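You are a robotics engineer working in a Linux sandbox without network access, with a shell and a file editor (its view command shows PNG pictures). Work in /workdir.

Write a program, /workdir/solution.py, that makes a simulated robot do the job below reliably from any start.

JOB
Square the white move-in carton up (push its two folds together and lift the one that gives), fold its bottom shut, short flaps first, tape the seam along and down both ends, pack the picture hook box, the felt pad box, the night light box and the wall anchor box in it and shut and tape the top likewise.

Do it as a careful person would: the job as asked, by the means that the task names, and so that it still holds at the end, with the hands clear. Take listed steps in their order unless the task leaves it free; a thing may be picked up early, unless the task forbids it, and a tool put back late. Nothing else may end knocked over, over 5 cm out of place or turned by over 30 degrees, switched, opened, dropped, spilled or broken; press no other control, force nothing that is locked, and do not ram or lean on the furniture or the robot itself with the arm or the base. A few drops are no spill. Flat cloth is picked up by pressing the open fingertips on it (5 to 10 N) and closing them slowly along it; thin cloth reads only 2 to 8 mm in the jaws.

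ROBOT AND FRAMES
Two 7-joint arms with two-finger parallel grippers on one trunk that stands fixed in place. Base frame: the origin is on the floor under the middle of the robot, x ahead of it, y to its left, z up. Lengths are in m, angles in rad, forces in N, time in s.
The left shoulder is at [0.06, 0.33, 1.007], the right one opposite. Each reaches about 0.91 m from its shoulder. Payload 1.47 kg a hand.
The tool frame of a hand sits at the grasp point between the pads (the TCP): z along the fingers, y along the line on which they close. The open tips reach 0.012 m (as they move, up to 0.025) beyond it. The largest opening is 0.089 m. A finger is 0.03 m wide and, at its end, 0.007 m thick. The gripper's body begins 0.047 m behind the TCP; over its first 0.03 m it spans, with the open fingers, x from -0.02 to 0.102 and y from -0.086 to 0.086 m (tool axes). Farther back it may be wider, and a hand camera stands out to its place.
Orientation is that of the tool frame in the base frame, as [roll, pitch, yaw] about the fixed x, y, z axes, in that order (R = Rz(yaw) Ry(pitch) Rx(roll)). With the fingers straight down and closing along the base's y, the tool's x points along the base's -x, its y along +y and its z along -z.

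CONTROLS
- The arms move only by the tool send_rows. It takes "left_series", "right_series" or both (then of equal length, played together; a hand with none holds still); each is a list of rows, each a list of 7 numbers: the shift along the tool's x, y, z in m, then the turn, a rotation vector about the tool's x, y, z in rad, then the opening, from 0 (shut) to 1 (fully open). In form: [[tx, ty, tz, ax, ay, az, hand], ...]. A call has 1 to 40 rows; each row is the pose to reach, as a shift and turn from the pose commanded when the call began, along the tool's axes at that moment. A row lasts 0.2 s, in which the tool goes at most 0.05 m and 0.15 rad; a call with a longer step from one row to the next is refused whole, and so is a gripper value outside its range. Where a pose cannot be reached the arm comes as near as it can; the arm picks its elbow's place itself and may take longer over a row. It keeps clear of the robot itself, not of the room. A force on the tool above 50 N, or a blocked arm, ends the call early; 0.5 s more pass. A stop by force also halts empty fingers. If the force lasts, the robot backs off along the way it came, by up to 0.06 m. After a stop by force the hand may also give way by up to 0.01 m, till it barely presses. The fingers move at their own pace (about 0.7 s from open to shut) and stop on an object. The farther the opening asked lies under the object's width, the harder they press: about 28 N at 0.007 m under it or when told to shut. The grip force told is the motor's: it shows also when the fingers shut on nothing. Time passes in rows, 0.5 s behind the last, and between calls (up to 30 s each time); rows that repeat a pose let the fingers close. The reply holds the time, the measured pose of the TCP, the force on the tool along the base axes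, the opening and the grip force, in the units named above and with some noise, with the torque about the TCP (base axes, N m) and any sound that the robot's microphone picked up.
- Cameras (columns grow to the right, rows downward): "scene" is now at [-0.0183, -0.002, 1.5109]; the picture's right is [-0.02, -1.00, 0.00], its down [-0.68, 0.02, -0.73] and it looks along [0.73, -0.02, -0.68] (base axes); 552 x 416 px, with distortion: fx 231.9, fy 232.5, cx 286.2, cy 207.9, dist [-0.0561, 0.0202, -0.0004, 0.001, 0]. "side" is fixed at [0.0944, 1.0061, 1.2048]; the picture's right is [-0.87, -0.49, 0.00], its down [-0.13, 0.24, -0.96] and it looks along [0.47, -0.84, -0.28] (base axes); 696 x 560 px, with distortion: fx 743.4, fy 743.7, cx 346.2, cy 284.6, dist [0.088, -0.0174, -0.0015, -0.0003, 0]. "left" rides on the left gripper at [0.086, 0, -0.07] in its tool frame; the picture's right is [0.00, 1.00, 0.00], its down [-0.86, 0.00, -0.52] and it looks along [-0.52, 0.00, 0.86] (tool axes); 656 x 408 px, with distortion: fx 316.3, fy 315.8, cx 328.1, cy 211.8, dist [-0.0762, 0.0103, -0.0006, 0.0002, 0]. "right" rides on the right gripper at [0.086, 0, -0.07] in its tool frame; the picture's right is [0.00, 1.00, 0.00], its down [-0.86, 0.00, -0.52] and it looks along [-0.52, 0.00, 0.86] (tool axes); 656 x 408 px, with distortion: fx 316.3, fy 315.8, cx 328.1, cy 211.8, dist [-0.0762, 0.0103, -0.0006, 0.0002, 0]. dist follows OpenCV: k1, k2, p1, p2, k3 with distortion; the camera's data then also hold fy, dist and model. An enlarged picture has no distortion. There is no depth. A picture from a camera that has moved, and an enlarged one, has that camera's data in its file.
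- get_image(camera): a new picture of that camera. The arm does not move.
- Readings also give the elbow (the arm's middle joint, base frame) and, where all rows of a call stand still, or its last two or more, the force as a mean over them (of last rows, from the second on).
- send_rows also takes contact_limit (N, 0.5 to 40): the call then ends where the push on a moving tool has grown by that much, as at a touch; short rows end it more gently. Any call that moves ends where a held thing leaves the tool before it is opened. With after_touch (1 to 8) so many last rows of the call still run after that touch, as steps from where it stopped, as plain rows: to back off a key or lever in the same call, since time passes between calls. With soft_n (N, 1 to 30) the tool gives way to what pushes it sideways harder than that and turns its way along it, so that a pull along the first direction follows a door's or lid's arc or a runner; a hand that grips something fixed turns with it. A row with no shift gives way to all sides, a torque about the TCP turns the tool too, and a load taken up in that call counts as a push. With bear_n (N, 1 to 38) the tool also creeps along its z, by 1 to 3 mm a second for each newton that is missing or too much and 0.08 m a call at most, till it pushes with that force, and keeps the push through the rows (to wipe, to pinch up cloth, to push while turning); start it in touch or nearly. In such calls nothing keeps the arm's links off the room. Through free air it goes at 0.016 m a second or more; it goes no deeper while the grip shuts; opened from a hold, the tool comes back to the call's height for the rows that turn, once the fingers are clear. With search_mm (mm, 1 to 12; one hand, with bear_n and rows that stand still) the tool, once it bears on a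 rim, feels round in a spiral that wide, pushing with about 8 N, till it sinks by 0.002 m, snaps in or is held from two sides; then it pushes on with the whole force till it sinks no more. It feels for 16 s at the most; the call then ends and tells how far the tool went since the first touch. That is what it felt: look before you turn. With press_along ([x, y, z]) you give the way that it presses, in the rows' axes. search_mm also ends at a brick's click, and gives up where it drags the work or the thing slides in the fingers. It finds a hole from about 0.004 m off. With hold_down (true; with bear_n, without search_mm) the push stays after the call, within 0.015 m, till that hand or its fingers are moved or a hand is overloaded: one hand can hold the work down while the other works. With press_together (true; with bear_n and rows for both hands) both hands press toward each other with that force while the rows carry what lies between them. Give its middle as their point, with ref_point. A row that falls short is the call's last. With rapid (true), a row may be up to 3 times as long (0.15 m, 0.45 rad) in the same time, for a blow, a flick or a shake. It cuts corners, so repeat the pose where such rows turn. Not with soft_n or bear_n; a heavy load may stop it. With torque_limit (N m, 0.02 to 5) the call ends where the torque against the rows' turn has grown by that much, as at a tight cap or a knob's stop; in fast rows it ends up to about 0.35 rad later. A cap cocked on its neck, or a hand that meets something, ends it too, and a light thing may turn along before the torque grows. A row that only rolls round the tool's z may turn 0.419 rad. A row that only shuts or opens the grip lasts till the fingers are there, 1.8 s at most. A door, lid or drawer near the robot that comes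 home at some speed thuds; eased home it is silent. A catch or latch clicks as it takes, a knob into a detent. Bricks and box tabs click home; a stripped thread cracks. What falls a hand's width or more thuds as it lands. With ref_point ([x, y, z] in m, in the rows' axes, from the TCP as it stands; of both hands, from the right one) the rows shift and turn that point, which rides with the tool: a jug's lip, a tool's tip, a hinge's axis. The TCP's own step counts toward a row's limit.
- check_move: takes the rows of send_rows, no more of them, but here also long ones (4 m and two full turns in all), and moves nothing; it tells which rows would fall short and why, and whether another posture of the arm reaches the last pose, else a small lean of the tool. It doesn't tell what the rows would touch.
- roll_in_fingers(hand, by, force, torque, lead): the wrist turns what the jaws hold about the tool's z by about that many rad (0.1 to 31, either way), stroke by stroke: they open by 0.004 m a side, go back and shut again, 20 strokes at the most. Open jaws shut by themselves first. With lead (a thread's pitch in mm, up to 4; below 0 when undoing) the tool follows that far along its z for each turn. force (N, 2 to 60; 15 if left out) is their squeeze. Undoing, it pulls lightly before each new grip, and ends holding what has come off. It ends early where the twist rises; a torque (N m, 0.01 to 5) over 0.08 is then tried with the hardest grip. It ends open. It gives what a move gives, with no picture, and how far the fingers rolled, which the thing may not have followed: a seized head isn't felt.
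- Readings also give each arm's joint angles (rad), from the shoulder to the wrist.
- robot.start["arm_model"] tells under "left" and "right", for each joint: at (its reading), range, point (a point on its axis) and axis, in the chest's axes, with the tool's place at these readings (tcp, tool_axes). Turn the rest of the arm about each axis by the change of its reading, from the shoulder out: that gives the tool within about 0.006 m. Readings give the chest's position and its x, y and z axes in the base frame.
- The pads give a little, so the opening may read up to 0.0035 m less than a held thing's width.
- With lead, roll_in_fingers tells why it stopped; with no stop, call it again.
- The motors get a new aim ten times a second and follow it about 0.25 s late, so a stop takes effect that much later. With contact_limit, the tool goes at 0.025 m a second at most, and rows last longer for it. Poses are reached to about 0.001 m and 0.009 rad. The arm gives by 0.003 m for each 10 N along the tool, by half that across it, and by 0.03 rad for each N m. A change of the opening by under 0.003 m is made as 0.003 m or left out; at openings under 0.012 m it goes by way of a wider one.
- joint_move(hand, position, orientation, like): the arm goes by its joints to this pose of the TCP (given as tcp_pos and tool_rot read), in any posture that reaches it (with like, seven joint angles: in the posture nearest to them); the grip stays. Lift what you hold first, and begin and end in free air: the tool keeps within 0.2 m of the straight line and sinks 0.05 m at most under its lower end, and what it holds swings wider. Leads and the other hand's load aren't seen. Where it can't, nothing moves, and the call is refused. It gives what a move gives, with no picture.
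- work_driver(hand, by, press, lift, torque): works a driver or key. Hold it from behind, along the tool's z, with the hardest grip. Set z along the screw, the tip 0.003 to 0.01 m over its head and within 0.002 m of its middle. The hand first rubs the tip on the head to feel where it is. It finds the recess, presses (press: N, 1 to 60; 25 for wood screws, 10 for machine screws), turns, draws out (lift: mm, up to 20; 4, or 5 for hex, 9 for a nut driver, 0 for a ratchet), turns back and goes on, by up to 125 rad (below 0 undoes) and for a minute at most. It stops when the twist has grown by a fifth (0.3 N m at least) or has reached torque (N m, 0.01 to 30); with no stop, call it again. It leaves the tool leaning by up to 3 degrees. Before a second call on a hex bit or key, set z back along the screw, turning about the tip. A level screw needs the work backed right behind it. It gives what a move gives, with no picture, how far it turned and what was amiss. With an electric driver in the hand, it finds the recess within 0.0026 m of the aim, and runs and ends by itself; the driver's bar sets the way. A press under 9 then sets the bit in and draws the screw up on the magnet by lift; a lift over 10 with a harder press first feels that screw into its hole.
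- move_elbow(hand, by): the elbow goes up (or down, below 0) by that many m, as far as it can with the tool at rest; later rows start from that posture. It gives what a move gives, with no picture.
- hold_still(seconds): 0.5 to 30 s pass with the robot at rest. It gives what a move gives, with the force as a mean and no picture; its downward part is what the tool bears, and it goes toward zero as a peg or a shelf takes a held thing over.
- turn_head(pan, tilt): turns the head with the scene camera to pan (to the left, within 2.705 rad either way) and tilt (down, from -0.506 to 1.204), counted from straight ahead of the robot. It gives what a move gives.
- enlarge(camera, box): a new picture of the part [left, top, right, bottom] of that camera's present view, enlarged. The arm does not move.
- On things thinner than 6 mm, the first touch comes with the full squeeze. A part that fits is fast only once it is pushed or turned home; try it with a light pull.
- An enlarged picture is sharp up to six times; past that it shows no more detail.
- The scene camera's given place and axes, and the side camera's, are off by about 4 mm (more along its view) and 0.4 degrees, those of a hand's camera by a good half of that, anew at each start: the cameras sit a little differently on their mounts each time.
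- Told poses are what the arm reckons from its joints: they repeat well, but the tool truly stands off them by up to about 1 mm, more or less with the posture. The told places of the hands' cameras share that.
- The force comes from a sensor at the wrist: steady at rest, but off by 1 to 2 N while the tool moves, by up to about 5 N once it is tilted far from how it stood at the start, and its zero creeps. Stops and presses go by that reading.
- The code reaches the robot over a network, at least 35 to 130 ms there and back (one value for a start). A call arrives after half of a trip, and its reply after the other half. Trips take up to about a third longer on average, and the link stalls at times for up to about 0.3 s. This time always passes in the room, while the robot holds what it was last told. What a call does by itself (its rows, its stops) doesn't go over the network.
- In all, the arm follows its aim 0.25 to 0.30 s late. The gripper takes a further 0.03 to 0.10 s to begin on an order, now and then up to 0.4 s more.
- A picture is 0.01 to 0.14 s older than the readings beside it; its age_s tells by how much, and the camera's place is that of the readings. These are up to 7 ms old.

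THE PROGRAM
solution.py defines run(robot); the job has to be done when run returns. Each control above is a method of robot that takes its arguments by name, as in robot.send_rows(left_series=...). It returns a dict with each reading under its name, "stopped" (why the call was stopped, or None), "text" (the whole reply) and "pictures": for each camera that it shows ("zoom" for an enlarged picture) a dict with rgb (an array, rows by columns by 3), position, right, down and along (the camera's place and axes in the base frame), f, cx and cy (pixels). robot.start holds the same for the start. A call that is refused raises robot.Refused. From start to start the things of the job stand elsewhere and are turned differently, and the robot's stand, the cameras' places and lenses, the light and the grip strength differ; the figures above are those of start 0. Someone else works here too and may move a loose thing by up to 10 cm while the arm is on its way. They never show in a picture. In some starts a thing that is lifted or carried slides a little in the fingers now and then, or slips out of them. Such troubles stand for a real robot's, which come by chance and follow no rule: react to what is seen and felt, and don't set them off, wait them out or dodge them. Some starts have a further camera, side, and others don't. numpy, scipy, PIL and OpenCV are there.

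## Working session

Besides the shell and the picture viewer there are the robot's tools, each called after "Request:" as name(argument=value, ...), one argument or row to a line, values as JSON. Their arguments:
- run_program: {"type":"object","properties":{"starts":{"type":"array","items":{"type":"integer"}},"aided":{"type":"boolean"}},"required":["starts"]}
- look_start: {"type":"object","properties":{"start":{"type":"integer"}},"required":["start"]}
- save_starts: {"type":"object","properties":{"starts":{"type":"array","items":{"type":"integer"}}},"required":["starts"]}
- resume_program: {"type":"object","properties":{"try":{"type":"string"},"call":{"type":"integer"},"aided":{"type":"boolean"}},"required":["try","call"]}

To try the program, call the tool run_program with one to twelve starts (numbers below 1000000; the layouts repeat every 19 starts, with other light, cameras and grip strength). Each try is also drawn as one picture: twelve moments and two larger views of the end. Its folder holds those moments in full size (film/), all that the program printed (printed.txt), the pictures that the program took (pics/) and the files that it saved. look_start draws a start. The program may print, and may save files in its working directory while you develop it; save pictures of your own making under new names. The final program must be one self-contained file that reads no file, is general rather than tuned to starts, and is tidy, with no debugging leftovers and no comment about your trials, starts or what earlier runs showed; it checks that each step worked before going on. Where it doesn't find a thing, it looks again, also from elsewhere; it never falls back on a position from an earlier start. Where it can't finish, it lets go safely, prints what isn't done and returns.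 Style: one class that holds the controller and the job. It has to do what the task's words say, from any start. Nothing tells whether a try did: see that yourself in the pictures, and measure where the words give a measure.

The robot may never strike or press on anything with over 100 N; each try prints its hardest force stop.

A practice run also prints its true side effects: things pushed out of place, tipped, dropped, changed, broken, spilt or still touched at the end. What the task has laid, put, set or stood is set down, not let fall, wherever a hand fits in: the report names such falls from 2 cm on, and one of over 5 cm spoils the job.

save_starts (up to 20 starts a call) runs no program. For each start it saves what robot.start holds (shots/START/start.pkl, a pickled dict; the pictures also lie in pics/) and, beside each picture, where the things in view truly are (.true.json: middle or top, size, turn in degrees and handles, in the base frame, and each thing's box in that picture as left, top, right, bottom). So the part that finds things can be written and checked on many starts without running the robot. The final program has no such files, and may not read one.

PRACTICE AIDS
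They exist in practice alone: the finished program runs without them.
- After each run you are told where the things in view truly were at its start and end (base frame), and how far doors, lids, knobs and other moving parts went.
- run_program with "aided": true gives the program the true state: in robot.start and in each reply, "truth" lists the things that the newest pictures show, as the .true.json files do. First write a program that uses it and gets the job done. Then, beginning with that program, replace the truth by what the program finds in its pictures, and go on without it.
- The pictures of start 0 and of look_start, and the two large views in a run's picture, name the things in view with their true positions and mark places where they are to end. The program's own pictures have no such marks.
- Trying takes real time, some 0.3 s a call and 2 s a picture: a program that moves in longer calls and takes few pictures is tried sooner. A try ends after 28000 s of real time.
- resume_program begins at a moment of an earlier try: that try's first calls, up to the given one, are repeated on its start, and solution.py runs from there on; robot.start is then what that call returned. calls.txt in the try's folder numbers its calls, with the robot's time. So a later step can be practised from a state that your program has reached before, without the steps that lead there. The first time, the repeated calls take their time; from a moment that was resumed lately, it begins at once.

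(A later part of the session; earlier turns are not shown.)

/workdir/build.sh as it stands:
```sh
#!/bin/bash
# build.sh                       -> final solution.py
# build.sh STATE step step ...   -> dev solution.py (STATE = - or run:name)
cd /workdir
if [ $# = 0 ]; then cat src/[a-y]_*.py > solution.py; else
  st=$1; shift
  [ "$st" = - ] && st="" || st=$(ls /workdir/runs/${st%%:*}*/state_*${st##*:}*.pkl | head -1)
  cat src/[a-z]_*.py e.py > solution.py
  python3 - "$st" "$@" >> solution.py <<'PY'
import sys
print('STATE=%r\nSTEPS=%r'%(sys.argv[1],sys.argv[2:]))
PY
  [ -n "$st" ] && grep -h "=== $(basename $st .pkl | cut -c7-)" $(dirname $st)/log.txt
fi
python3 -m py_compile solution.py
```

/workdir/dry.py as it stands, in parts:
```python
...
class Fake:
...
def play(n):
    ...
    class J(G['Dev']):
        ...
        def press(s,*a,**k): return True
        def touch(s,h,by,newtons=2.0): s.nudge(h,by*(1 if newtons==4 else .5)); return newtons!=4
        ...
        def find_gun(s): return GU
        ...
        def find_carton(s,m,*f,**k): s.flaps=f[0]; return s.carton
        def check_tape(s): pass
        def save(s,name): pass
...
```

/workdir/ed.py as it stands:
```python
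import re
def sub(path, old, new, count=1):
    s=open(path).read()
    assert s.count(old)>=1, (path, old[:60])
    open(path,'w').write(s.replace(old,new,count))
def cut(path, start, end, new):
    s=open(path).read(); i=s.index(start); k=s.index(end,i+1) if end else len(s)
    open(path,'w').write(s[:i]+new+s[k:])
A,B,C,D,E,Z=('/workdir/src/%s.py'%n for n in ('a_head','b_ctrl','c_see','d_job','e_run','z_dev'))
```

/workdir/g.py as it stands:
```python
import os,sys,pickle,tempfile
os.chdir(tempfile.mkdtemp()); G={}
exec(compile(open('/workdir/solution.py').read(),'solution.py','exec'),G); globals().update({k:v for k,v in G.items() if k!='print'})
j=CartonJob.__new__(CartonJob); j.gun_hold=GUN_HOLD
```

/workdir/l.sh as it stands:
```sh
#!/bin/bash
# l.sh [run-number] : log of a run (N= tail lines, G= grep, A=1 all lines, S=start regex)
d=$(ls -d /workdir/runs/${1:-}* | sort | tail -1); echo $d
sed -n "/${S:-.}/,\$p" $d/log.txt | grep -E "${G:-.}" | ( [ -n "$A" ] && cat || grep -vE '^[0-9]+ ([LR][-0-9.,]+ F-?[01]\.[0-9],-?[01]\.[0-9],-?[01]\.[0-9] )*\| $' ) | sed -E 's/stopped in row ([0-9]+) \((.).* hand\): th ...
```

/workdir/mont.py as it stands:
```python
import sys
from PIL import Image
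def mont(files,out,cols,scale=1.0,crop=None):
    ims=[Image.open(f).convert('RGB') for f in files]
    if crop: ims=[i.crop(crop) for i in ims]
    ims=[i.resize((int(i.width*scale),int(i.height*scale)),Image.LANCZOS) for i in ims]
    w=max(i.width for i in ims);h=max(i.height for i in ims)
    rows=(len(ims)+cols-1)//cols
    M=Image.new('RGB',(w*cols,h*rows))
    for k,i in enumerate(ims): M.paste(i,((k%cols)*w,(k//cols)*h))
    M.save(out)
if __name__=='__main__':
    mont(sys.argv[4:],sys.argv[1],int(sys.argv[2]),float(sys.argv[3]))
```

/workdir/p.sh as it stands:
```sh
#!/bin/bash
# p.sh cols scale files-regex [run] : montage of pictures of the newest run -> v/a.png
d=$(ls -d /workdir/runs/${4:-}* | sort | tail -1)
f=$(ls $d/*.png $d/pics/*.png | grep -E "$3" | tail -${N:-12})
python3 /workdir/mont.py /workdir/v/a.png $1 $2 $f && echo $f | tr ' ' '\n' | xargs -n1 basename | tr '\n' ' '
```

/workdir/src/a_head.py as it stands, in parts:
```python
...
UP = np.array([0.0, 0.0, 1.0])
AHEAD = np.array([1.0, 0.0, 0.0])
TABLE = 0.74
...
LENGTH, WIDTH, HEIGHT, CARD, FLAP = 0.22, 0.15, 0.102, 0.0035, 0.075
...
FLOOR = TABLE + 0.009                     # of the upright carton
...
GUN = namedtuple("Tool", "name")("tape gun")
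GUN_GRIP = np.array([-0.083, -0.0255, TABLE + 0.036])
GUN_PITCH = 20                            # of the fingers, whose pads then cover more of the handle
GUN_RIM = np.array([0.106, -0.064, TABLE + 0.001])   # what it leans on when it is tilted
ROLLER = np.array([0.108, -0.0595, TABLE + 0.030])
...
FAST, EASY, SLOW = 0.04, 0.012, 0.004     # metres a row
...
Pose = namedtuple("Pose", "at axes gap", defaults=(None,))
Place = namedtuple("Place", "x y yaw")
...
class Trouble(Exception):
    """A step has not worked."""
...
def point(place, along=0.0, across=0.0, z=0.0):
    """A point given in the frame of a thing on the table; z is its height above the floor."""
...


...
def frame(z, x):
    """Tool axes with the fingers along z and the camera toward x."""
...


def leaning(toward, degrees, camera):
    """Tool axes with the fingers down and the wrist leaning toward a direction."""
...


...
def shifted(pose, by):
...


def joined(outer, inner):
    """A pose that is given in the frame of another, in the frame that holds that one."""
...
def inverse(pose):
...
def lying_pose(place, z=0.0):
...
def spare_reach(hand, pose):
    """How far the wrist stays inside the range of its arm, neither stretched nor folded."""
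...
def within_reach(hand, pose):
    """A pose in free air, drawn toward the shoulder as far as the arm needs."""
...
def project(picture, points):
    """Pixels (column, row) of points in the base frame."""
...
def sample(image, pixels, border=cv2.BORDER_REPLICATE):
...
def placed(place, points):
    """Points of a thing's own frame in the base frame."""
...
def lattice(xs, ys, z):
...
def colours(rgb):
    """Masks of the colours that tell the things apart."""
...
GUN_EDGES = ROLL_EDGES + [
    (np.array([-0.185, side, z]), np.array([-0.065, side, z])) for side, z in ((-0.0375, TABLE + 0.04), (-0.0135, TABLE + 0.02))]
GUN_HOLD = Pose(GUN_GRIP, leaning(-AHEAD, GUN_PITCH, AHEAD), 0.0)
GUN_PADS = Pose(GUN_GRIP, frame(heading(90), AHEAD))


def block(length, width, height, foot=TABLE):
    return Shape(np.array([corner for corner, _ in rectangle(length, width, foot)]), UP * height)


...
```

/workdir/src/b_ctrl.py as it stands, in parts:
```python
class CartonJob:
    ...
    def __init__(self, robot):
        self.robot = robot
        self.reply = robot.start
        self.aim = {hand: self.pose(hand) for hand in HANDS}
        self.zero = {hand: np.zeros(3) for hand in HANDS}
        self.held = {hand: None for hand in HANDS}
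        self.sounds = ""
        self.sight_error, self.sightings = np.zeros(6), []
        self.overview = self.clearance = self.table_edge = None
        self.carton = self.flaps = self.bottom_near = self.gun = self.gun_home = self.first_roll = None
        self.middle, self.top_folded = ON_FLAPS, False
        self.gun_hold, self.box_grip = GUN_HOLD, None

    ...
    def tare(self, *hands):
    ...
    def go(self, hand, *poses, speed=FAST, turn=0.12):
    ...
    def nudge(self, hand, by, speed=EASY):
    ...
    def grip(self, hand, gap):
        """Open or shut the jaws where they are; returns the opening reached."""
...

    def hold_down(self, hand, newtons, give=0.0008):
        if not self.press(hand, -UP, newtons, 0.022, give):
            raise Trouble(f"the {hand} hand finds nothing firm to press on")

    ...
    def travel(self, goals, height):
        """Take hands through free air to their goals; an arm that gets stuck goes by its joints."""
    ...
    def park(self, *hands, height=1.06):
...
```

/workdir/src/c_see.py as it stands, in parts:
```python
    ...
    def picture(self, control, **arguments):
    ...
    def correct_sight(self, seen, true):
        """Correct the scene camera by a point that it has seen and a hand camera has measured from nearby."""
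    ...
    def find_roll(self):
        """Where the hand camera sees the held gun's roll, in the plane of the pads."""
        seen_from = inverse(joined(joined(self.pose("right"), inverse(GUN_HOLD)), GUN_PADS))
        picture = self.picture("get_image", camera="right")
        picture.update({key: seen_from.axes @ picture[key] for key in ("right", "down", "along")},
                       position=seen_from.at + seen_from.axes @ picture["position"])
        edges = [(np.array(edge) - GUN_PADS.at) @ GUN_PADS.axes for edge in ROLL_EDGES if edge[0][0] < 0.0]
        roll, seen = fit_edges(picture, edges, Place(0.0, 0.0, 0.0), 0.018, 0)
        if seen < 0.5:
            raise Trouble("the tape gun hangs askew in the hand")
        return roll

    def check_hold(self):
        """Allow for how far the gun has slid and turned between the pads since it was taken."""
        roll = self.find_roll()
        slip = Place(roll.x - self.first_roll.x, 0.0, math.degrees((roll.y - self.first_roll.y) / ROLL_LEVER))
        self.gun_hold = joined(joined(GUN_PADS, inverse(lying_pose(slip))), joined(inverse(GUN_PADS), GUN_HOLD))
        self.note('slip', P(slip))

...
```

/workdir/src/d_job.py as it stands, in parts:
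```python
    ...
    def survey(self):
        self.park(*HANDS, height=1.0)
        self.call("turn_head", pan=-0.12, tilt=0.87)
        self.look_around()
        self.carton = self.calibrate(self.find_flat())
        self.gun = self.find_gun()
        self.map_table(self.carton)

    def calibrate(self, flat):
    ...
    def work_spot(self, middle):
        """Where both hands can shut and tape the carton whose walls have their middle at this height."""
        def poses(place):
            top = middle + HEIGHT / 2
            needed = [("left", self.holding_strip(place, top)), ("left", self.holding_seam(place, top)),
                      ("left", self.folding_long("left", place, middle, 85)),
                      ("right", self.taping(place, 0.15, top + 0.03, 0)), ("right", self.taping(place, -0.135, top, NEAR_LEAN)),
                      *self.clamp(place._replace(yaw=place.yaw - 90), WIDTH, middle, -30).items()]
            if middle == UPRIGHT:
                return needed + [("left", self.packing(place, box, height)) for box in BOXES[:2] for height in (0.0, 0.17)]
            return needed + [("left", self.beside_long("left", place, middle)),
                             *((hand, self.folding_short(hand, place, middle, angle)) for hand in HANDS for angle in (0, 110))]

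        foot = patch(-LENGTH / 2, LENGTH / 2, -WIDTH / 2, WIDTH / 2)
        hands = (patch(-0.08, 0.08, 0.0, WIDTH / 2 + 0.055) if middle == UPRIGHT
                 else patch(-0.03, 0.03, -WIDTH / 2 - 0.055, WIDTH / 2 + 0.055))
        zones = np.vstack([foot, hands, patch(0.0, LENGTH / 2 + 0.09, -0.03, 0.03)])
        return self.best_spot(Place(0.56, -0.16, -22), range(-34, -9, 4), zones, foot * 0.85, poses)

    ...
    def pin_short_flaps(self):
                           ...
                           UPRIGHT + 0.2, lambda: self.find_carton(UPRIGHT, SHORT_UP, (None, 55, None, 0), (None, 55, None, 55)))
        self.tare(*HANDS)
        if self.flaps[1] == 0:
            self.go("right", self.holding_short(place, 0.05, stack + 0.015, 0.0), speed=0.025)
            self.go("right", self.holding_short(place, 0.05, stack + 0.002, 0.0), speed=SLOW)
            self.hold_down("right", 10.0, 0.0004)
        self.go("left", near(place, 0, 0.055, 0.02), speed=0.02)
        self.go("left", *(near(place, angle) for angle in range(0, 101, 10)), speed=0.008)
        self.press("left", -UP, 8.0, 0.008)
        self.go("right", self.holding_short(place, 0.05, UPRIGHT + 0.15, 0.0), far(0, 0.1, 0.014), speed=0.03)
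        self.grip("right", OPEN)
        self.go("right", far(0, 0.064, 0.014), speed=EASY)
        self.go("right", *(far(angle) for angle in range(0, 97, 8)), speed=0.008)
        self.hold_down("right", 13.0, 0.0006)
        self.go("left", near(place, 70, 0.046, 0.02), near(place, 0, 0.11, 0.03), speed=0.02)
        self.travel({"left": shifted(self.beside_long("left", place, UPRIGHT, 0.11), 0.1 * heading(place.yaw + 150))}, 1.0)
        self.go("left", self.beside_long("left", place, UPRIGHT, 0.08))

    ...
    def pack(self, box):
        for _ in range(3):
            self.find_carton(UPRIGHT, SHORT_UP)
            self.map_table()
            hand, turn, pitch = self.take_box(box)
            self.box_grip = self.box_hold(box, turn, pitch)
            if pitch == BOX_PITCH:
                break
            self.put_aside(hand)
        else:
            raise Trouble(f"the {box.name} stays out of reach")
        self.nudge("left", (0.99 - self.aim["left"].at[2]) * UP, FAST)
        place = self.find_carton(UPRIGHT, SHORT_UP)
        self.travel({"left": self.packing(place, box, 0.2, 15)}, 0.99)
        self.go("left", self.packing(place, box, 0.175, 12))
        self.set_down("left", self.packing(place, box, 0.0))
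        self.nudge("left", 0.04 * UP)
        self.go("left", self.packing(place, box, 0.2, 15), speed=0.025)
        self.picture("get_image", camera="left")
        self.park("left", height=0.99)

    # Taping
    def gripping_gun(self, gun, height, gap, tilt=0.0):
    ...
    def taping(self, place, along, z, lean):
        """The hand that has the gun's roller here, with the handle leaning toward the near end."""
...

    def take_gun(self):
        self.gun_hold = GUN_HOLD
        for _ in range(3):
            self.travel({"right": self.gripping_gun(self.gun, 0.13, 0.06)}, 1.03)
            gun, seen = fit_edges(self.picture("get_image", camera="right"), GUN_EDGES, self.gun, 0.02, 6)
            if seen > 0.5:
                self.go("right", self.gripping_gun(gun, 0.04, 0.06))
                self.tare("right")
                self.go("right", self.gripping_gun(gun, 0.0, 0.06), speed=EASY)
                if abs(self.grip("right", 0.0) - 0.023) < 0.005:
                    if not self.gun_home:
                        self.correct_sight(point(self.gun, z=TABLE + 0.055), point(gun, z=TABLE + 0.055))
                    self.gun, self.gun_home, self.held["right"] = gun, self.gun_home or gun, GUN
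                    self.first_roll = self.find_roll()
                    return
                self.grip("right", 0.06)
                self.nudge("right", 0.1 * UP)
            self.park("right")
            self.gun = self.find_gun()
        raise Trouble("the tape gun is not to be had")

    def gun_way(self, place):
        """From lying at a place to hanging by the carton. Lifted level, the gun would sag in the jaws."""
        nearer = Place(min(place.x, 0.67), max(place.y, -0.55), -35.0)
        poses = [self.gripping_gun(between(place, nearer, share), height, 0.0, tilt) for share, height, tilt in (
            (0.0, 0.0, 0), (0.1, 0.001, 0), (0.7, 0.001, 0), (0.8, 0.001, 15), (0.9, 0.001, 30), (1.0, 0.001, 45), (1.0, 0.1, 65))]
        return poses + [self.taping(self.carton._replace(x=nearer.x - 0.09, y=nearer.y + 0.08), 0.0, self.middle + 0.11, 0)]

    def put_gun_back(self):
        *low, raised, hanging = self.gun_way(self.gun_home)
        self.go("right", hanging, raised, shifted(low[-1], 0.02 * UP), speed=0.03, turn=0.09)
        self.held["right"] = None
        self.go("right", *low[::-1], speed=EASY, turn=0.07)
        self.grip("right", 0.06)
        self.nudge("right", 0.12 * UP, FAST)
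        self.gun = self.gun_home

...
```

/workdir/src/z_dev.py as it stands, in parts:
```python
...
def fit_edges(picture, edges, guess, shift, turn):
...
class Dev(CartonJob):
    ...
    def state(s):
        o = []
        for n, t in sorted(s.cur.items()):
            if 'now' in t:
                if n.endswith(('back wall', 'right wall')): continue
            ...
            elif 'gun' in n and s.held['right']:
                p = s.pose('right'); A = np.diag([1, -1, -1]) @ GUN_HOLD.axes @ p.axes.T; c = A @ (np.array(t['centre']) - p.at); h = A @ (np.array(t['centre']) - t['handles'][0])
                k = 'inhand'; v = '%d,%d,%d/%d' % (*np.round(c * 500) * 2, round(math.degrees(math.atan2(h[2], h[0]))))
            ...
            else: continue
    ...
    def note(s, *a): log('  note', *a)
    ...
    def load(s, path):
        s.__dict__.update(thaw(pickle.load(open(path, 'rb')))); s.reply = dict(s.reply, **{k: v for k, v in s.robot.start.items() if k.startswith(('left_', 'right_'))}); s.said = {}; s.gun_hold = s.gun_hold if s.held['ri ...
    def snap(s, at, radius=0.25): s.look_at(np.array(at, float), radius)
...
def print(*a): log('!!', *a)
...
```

```bash
cd /workdir && S='=== s13' W=200 N=60 A=1 ./l.sh 066_start5 | grep -v '  fit' | head -40; S='=== s13' W=200 N=200 A=1 ./l.sh 066_start7 | grep -v '  fit' | head -42
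cat > g1.py <<'E'
exec(open('/workdir/g.py').read())
j.gun_hold=Pose(GUN_GRIP,leaning(-AHEAD,0,AHEAD),0.0)
g=pickle.load(open('/workdir/runs/068_start7/grid.pkl','rb'))
ok=[]
for x,y,yaw,m,f in g:
    top=m+HEIGHT/2; P_=Place(x,y,yaw)
    a=spare_reach('right',j.taping(P_,-.135,top,63)); b=spare_reach('right',j.taping(P_,.138,top+.04,0))
    if f: print(np.round([x,y,yaw,m],2),'%.3f %.3f'%(a,b),f[0][0],f[0][2])
    else: ok.append((a,b))
print(np.sort(np.array(ok),0)[:12].round(3).T)
E
python3 g1.py
```

```text
/workdir/runs/066_start5
=== s13 call 345 t=721 carton (0.6270,-0.1025,-22.0) L-2.6,0.9,2.5,2.3,-0.5,1.7,0.1 R1.5,0.7,-2.5,2.2,0.4,1.5,-1.1
346 L0.450,0.155,1.016 F1.2,0.2,-1.1 R0.562,-0.267,1.016 F0.0,-0.1,-0.3 | 
347 L0.504,0.041,0.969 F1.5,-0.2,-1.4 R0.657,-0.161,0.990 F0.1,-0.2,-0.1 | 
350 R0.656,-0.161,0.863 F-0.1,0.0,0.2 | 
351 R0.656,-0.161,0.850 F-0.2,0.0,0.2 | 
352 R0.656,-0.161,0.846 F-0.4,-0.3,-1.0 | 
353 R0.656,-0.161,0.846 F1.4,-0.5,-5.9 | 
354 R0.656,-0.161,0.845 F2.3,-0.7,-7.0 | 
355 R0.656,-0.161,0.845 F3.2,-0.8,-8.8 | 
356 L0.491,-0.017,0.914 F-0.3,-0.3,0.2 | 
357 L0.565,-0.048,0.867 F2.0,-0.6,-5.8 R0.658,-0.162,0.845 F-1.1,-0.1,-7.4 | C=0.604,-0.176,0.792/157/90 rtf=94 pad=0.602,-0.116,0.760/67/6 ligh=0.677,-0.147,0.800/68/0 hook=0.669,-0.146,0.764/68/0 an
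358 L0.565,-0.048,0.865 F1.7,-1.0,-5.8 | rtf=97 hook=0.669,-0.146,0.764/69/0 anch=0.605,-0.116,0.790/67/6
359 L0.565,-0.048,0.863 F1.4,-0.7,-5.4 | rtf=99
360 L0.565,-0.048,0.861 F1.5,-0.1,-5.6 | rtf=103
361 L0.565,-0.048,0.859 F0.9,0.1,-5.2 | rtf=107
362 R0.686,-0.170,0.955 F0.0,0.0,0.3 | 
363 R0.686,-0.170,0.955 F-0.1,-0.1,0.2 | 
364 R0.685,-0.171,0.919 F-0.2,0.0,0.3 | 
365 R0.613,-0.141,0.866 F-0.1,0.9,-2.9 | C=0.596,-0.174,0.792/155/90 ltf=80 rtf=106 pad=0.595,-0.114,0.760/65/6 ligh=0.669,-0.147,0.800/67/0 hook=0.662,-0.145,0.764/67/0 anch=0.598,-0.114,0.790/65/6
366 R0.613,-0.141,0.853 F0.3,0.1,-2.7 | ltf=91
367 R0.613,-0.141,0.846 F0.1,0.2,-2.7 | ltf=98
368 R0.613,-0.141,0.840 F0.6,1.1,-2.9 | ltf=104
369 R0.615,-0.141,0.838 F-1.4,1.3,-7.3 | 
370 L0.566,-0.048,0.857 F-0.6,0.4,-3.2 R0.615,-0.141,0.836 F-2.9,1.2,-9.6 | rtf=107
File "solution.py", line 1199, in fold_long_flaps File "solution.py", line 1177, in pin_short_flaps File "solution.py", line 541, in hold_down <run_path>.Trouble: the right hand finds nothing firm to 
=== fail call 370 t=761 carton (0.6265,-0.1025,-22.2) L-0.3,0.8,1.1,2.0,-1.7,0.7,-1.7 R1.3,1.3,-1.5,1.8,1.5,1.5,1.5
/workdir/runs/066_start7
=== s13 call 317 t=670 carton (0.5570,-0.1670,-30.7) L-2.4,1.1,2.5,2.2,-0.6,1.8,0.2 R-1.0,-0.5,0.2,2.2,0.1,1.5,-0.8
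318 L0.396,0.179,1.027 F-0.3,0.7,-0.9 R0.470,-0.358,1.027 F0.0,0.2,-0.8 | 
319 L0.458,-0.006,0.969 F-0.7,0.6,-1.6 R0.578,-0.229,0.989 F0.4,0.2,-0.1 | 
321 R0.579,-0.230,0.862 F-0.6,-0.5,-0.5 | 
322 R0.579,-0.230,0.850 F-0.8,-0.6,-0.4 | 
323 R0.579,-0.230,0.846 F-0.8,-1.0,-0.5 | 
324 R0.579,-0.230,0.845 F1.8,-1.0,-6.4 | 
325 R0.579,-0.230,0.845 F2.7,-0.8,-8.4 | 
326 L0.437,-0.063,0.914 F-0.1,-0.2,-0.3 | ligh=0.593,-0.214,0.800/60/0 hook=0.592,-0.213,0.764/60/0
327 L0.505,-0.104,0.867 F2.3,-2.0,-5.4 R0.582,-0.231,0.845 F-1.8,0.6,-7.5 | C=0.524,-0.236,0.792/148/90 rtf=92 pad=0.534,-0.176,0.760/58/5 ligh=0.596,-0.216,0.800/59/0 hook=0.595,-0.215,0.764/59/0 anc
328 L0.505,-0.105,0.865 F2.3,-1.4,-5.2 | rtf=96
329 L0.505,-0.104,0.863 F1.5,-1.1,-5.3 | rtf=100 pad=0.534,-0.177,0.760/58/5
330 L0.505,-0.105,0.860 F1.7,-1.0,-5.3 | rtf=104
331 R0.608,-0.243,0.955 F-0.8,-0.7,0.5 | 
332 R0.607,-0.243,0.955 F-0.9,-0.6,0.1 | 
333 R0.607,-0.243,0.918 F-0.9,-0.2,-0.1 | rtf=105
334 L0.506,-0.104,0.859 F0.6,0.0,-3.2 R0.540,-0.203,0.865 F-0.8,0.0,-3.1 | C=0.519,-0.232,0.792/147/90 ltf=81 rtf=104 pad=0.530,-0.173,0.760/57/5 ligh=0.591,-0.214,0.800/58/0 hook=0.590,-0.213,0.764/5
335 R0.539,-0.203,0.851 F-0.2,0.5,-3.5 | ltf=94
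336 R0.539,-0.203,0.846 F-0.2,0.2,-3.3 | ltf=99
337 R0.539,-0.203,0.840 F-1.2,0.3,-3.3 | ltf=104
338 R0.542,-0.204,0.838 F-2.5,1.3,-8.6 | rtf=106
339 R0.543,-0.204,0.836 F-3.3,1.5,-11.1 | rtf=107
340 L0.428,-0.058,0.969 F0.5,-0.1,0.0 | rtf=106
341 L0.508,0.002,1.007 F0.9,-0.3,0.1 | 
342 L0.579,0.057,1.012 F0.5,-0.6,0.3 | rtf=107
343 L0.629,-0.030,0.981 F0.0,-0.5,0.6 | 
344 L0.628,-0.030,0.901 F0.6,-0.6,0.7 | rtf=106
345 L0.603,-0.075,0.925 F-1.1,-2.2,1.1 | C=0.518,-0.233,0.792/147/90 ktf=1 rtf=107 pad=0.529,-0.173,0.760/57/5 ligh=0.591,-0.214,0.800/58/1 hook=0.589,-0.213,0.764/58/1 anch=0.531,-0.176,0.791/-123/5
346 L0.591,-0.094,0.921 F-1.3,-2.6,-0.2 | C=0.519,-0.232,0.792/147/90 ktf=21 pad=0.530,-0.173,0.760/57/5 ligh=0.591,-0.214,0.800/58/0 hook=0.589,-0.213,0.764/58/0 anch=0.531,-0.175,0.790/-123/5
347 L0.582,-0.109,0.912 F0.7,-3.7,-4.2 | ktf=38 rtf=106
348 L0.570,-0.130,0.877 F-0.1,-4.8,-7.1 | ktf=79
349 L0.570,-0.131,0.871 F1.2,-3.7,-7.4 | ktf=89
350 L0.570,-0.132,0.870 F2.8,-4.5,-12.5 | ktf=91
351 L0.570,-0.132,0.869 F5.0,-7.1,-18.5 | 
352 L0.570,-0.132,0.874 F0.1,-2.2,-4.2 R0.539,-0.203,0.900 F-0.9,-0.5,-0.4 LEFT-TOOL r | ktf=85 ltf=89 rtf=90 pad=0.530,-0.174,0.760/57/5 hook=0.590,-0.213,0.764/58/0 anch=0.531,-0.176,0.790/-123/5
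353 R0.539,-0.203,0.930 F-1.1,-0.5,-0.4 | 
354 R0.459,-0.334,0.968 F-0.6,-0.6,0.6 | C=0.519,-0.233,0.792/147/90
355 R0.459,-0.334,0.848 F-0.1,-0.8,0.0 | 
356 R0.550,-0.279,0.928 F-0.3,2.3,0.8 | ftf=4 anch=0.532,-0.176,0.790/-123/5
357 R0.562,-0.259,0.923 F-0.6,1.6,-1.1 | ftf=23
358 R0.571,-0.243,0.909 F-0.4,2.1,-2.3 | ftf=42
[  0.5   -0.15 -30.     0.79] 0.001 0.234 14 0.076
[  0.5   -0.1  -30.     0.87] 0.046 0.226 12 0.031
[  0.5   -0.1  -30.     0.79] 0.043 0.242 16 0.053
[ 0.53 -0.3  10.    0.87] 0.197 -0.010 4 0.019
[ 0.56 -0.3   2.    0.87] 0.152 -0.012 4 0.018
[ 0.56 -0.25 10.    0.79] 0.174 -0.015 4 0.026
[  0.56  -0.2  -30.     0.79] -0.014 0.164 12 0.025
[  0.56  -0.15 -22.     0.79] -0.016 0.139 11 0.024
[ 0.56 -0.15 10.    0.87] 0.103 -0.009 4 0.016
[  0.56  -0.1  -14.     0.79] -0.009 0.108 11 0.012
[ 0.56 -0.1  -6.    0.87] -0.012 0.060 11 0.009
[ 0.56 -0.1  -6.    0.79] -0.008 0.072 11 0.014
[ 0.56 -0.1  10.    0.87] 0.078 -0.007 4 0.01
[ 0.59 -0.3  -6.    0.87] 0.107 -0.011 4 0.013
[ 0.59 -0.2   2.    0.87] 0.096 -0.015 4 0.024
[ 0.62 -0.25 -6.    0.79] 0.094 -0.013 4 0.017
[ 0.62 -0.2  -6.    0.87] 0.066 -0.011 4 0.015
[  0.65  -0.25 -14.     0.79] 0.069 -0.008 4 0.008
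[  0.68  -0.1  -14.     0.79] 0.095 -0.011 4 0.013
[[-0.015 -0.012 -0.009 -0.008 -0.008 -0.007 -0.006 -0.006 -0.005 -0.005 -0.004 -0.004]
 [-0.007 -0.006 -0.005 -0.004 -0.004 -0.003 -0.002 -0.001 -0.     0.001  0.001  0.001]]
```

```bash
cd /workdir && nproc && ls runs/066_start5/pics | grep left | tr '\n' ' '; N=8 ./p.sh 4 0.6 'pics/.*left' 066_start5
```

```text
2
000_left.json 000_left.png 352_left.json 352_left.png 368_left.json 368_left.png 376_left.json 376_left.png 392_left.json 392_left.png 399_left.json 399_left.png 416_left.json 416_left.png 431_left.json 431_left.png 439_left.json 439_left.png 457_left.json 457_left.png 473_left.json 473_left.png 376_left.png 392_left.png 399_left.png 416_left.png 431_left.png 439_left.png 457_left.png 473_left.png 
```

View /workdir/v/a.png

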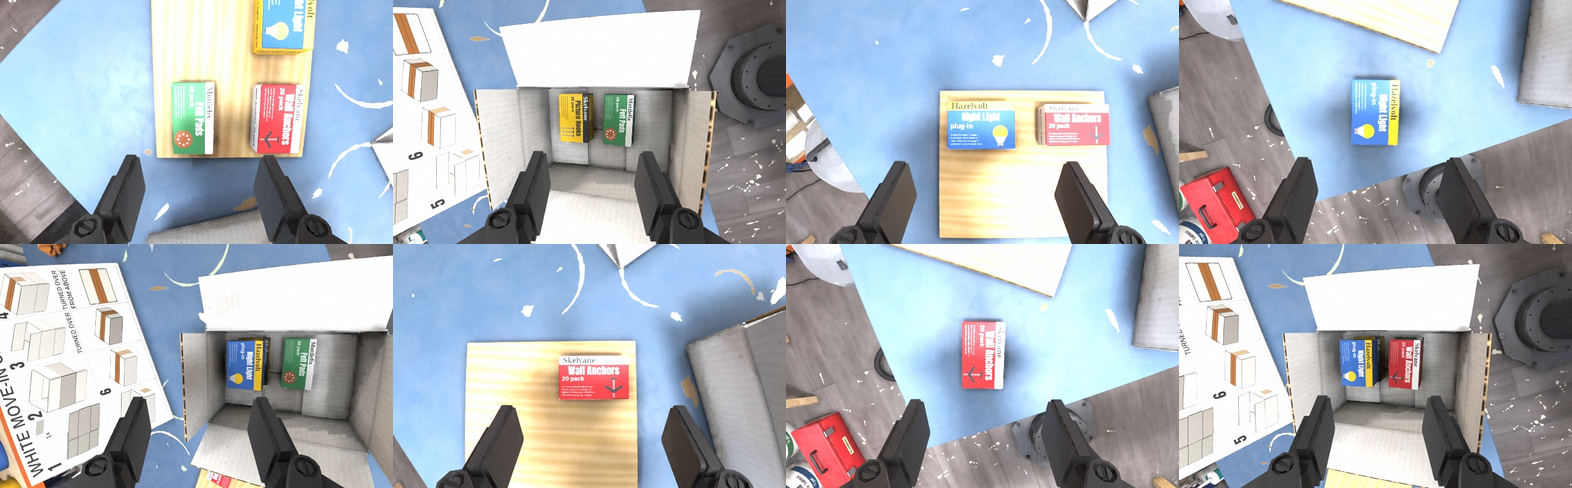

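```bash
cd /workdir && python3 - <<'E'
from ed import *
sub(A,"""GUN_PITCH = 20                            # of the fingers, whose pads then cover more of the handle
""","")
sub(A,"""GUN_HOLD = Pose(GUN_GRIP, leaning(-AHEAD, GUN_PITCH, AHEAD), 0.0)
""","")
sub(A,"""def block(length""","""def on_gun(pitch):
    \"\"\"The hand on the gun's handle, in the gun's frame.\"\"\"
    return Pose(GUN_GRIP, leaning(-AHEAD, pitch, AHEAD), 0.0)


def upright_hold(gun):
    \"\"\"The most upright hold that is in reach: it leaves the wrist most room at the carton's near wall.\"\"\"
    holds = [on_gun(pitch) for pitch in range(0, 36, 5)]
    return next((hold for hold in holds if spare_reach("right", joined(lying_pose(gun), hold)) > 0.012), holds[-1])


def block(length""")
sub(B,"self.gun_hold, self.box_grip = GUN_HOLD, None","self.gun_hold = self.first_hold = self.box_grip = None")
sub(C,"inverse(GUN_HOLD)), GUN_PADS))","inverse(self.first_hold)), GUN_PADS))")
sub(C,"joined(inverse(GUN_PADS), GUN_HOLD))","joined(inverse(GUN_PADS), self.first_hold))")
sub(D,"""        self.gun = self.find_gun()
        self.map_table""","""        self.gun = self.find_gun()
        self.gun_hold = upright_hold(self.gun)
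        self.map_table""")
sub(D,"Place(0.56, -0.16, -22), range(-34, -9, 4)","Place(0.58, -0.16, -14), range(-22, 3, 4)")
cut(D,"    def take_gun(self):","    def gun_way",'''    def take_gun(self):
        for _ in range(3):
            above = joined(lying_pose(self.gun, 0.13), on_gun(20))._replace(gap=0.06)
            self.travel({"right": above}, 1.03)
            gun, seen = fit_edges(self.picture("get_image", camera="right"), GUN_EDGES, self.gun, 0.02, 6)
            if seen > 0.5:
                self.gun_hold = self.first_hold = upright_hold(gun)
                self.go("right", self.gripping_gun(gun, 0.035, 0.06))
                self.tare("right")
                if not self.touch("right", -0.035 * UP, 5.0) and abs(self.grip("right", 0.0) - 0.023) < 0.005:
                    if not self.gun_home:
                        self.correct_sight(point(self.gun, z=TABLE + 0.055), point(gun, z=TABLE + 0.055))
                    self.gun, self.gun_home, self.held["right"] = gun, self.gun_home or gun, GUN
                    self.first_roll = self.find_roll()
                    return
                self.grip("right", 0.06)
                self.go("right", within_reach("right", above))
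            self.park("right")
            self.gun = self.find_gun()
        raise Trouble("the tape gun is not to be had")

''')
sub(D,"""        self.nudge("right", 0.12 * UP, FAST)
        self.gun = self.gun_home""","""        self.go("right", within_reach("right", shifted(self.aim["right"], 0.12 * UP)))
        self.gun = self.gun_home""")
sub(B,"""    def hold_down(self, hand, newtons, give=0.0008):
        if not self.press(hand, -UP, newtons, 0.022, give):""","""    def hold_down(self, hand, newtons, give=0.0008, limit=0.022):
        if not self.press(hand, -UP, newtons, limit, give):""")
sub(D,'self.press("left", -UP, 8.0, 0.008)','self.press("left", -UP, 11.0, 0.018)')
sub(D,'self.hold_down("right", 13.0, 0.0006)','self.hold_down("right", 13.0, 0.0006, 0.035)')
sub(D,"""self.nudge("left", (0.99 - self.aim["left"].at[2]) * UP, FAST)""","""self.go("left", within_reach("left", shifted(self.aim["left"], (0.99 - self.aim["left"].at[2]) * UP)))""")
sub(D,"""        self.picture("get_image", camera="left")
        self.park("left", height=0.99)
""","""        picture = self.picture("get_image", camera="left")
        self.park("left", height=0.99)
        if not self.lies_inside(picture, box):
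            raise Trouble(f"the {box.name} does not lie in the carton")

    def lies_inside(self, picture, box):
        \"\"\"Whether a picture from above shows the colour of this box within the carton's walls.\"\"\"
        inside = lattice(np.arange(-0.1, 0.1, 0.003), np.arange(-0.065, 0.065, 0.003), FLOOR + 0.05)
        shown = colours(sample(picture["rgb"], project(picture, placed(self.carton, inside))))[box.label]
        self.note('inside', box.name, shown.sum() * 0.003 ** 2 / (box.length * box.width))
        return shown.sum() * 0.003 ** 2 > 0.15 * box.length * box.width
""")
sub(Z,"@ GUN_HOLD.axes @","@ s.first_hold.axes @")
sub(Z,"; s.gun_hold = s.gun_hold if s.held['right'] else GUN_HOLD","")
E
grep -n GUN_HOLD src/*; ./build.sh - '0:' && V=1 timeout 550 python3 dry.py 3 9 14 15 2>&1 | cut -c1-260
```

```text
    [  0.61  -0.34 -78.  ] room 0.027 foot 0.056 [103  74 156 176 111 255]
    [  0.6   -0.19 -10.  ] room 0.029 foot 0.035 [ 71  90 108  17  20  60  80 155 122  71  82  88]
    [  0.6   -0.19 -90.  ] room 0.027 foot 0.063 [104  30 162]
    [  0.6   -0.19 -10.  ] room 0.029 foot 0.035 [ 71  90 108  17  20  60  80 155 122  71  82  88]
Traceback (most recent call last):
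  File "/workdir/dry.py", line 79, in <module>
    for n in map(int,sys.argv[1:] or range(19)): play(n)
                                                 ~~~~^^^
  File "/workdir/dry.py", line 67, in play
    st()
    ~~^^
  File "solution.py", line 1498, in seal
    self.take_gun()
    ~~~~~~~~~~~~~^^
  File "solution.py", line 1401, in take_gun
    raise Trouble("the tape gun is not to be had")
Trouble: the tape gun is not to be had
```

```bash
cd /workdir && sed -i 's/-0.035 \* UP, 5.0) and abs/-0.035 * UP, 4.0) and abs/' src/d_job.py && sed -i 's/        def check_tape(s): pass/        def check_tape(s): pass\n        def lies_inside(s,*a): return True/' dry.py && ./build.sh - '0:' && V=1 timeout 550 python3 dry.py 3 9 11 13 14 15 2>&1 | cut -c1-260 | uniq | awk '!s[$0]++'
```

```text
solution.py:1598: UserWarning: Gimbal lock detected. Setting third angle to zero since it is not possible to uniquely determine all angles.
  r = super().call(control, **a); s.n += 1; s.truth(r)
    [  0.61  -0.34 -78.  ] room 0.027 foot 0.056 [103  74 156 176 111 255]
    [  0.6   -0.19 -10.  ] room 0.029 foot 0.035 [ 71  90 108  17  20  60  80 155 122  71  82  88]
    [  0.6   -0.19 -90.  ] room 0.027 foot 0.063 [104  30 162]
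    [ 0.58 -0.18 -6.  ] room 0.023 foot 0.018 [117 113 143  31  24 102  93  71  61  49  29]
    [  0.58   0.28 -20.  ] room 0.022 foot 0.028 [194 238]
3 332 sw=(0.6,-0.19,-10.0) tu=(0.58,-0.18,-6.0) aside walll=(0.58,0.28,-20.0)
    [   0.51   -0.29 -102.  ] room 0.007 foot 0.030 [122 234 236 236 115  71]
    [ 0.56 -0.22 -6.  ] room 0.025 foot 0.050 [101  79 121  32  27  93  98 190 110  70 119 126]
    [  0.56  -0.22 -80.  ] room 0.025 foot 0.057 [158  25 202]
    [ 0.56 -0.21 -2.  ] room 0.017 foot 0.054 [129  90 140  28  53 117  93  66  55  47  27]
9 322 sw=(0.56,-0.22,-6.0) tu=(0.56,-0.21,-2.0)
    [   0.48   -0.36 -102.  ] room 0.008 foot 0.016 [ 96 256 220 210  95  68]
    [  0.56  -0.28 -10.  ] room 0.022 foot 0.063 [ 55  38  76  29  42  46  96 144  70  27 126 132]
    [  0.56  -0.28 -85.  ] room 0.019 foot 0.082 [109  28 210]
    [ 0.51 -0.28  2.  ] room 0.018 foot 0.020 [133  42 121  42 112 125 112  45  34  30  11]
11 323 sw=(0.56,-0.28,-10.0) tu=(0.51,-0.28,2.0)
    [  0.55  -0.3  -94.  ] room 0.016 foot 0.043 [117 210 236 242 115 129]
    [  0.59  -0.22 -10.  ] room 0.031 foot 0.037 [ 64  72  96  20  23  54  84 150 104  56  95 101]
    [  0.59  -0.22 -90.  ] room 0.029 foot 0.065 [ 99  33 176]
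    [ 0.57 -0.21 -6.  ] room 0.022 foot 0.020 [109  94 131  35  31  96  98  58  47  37  17]
13 323 sw=(0.59,-0.22,-10.0) tu=(0.57,-0.21,-6.0)
    [  0.62  -0.29 -82.  ] room 0.016 foot 0.136 [110  99 155 169 113 231]
    [ 0.55 -0.19 -2.  ] room 0.030 foot 0.048 [137  99 151  32  29 130  98 226 128  94 121 127]
    [  0.55  -0.19 -80.  ] room 0.023 foot 0.051 [182  40 204]
    [ 0.57 -0.2  -6.  ] room 0.023 foot 0.064 [115 103 138  37  26 101 100  65  54  44  23]
14 326 sw=(0.55,-0.19,-2.0) tu=(0.57,-0.2,-6.0)
    [ 0.55 -0.23 94.  ] room 0.001 foot -0.001 [200 181  26  -2 110  43]
    [  0.62  -0.15 -22.  ] room 0.015 foot 0.015 [ 27 126  96  49  22  15 117 100 155  90  68  75]
    [  0.62  -0.15 -80.  ] room 0.015 foot 0.033 [140 225 137]
    [  0.61  -0.15 -22.  ] room 0.008 foot 0.005 [ 48 145 115  73  18  31 133  59  48  30   7]
    [  0.6    0.32 -20.  ] room 0.030 foot 0.016 [ 20 258]
15 334 lift_fold.l=(-0.0,0.87) sw=(0.62,-0.15,-22.0) tu=(0.61,-0.15,-22.0) aside nighl=(0.6,0.32,-20.0)
```

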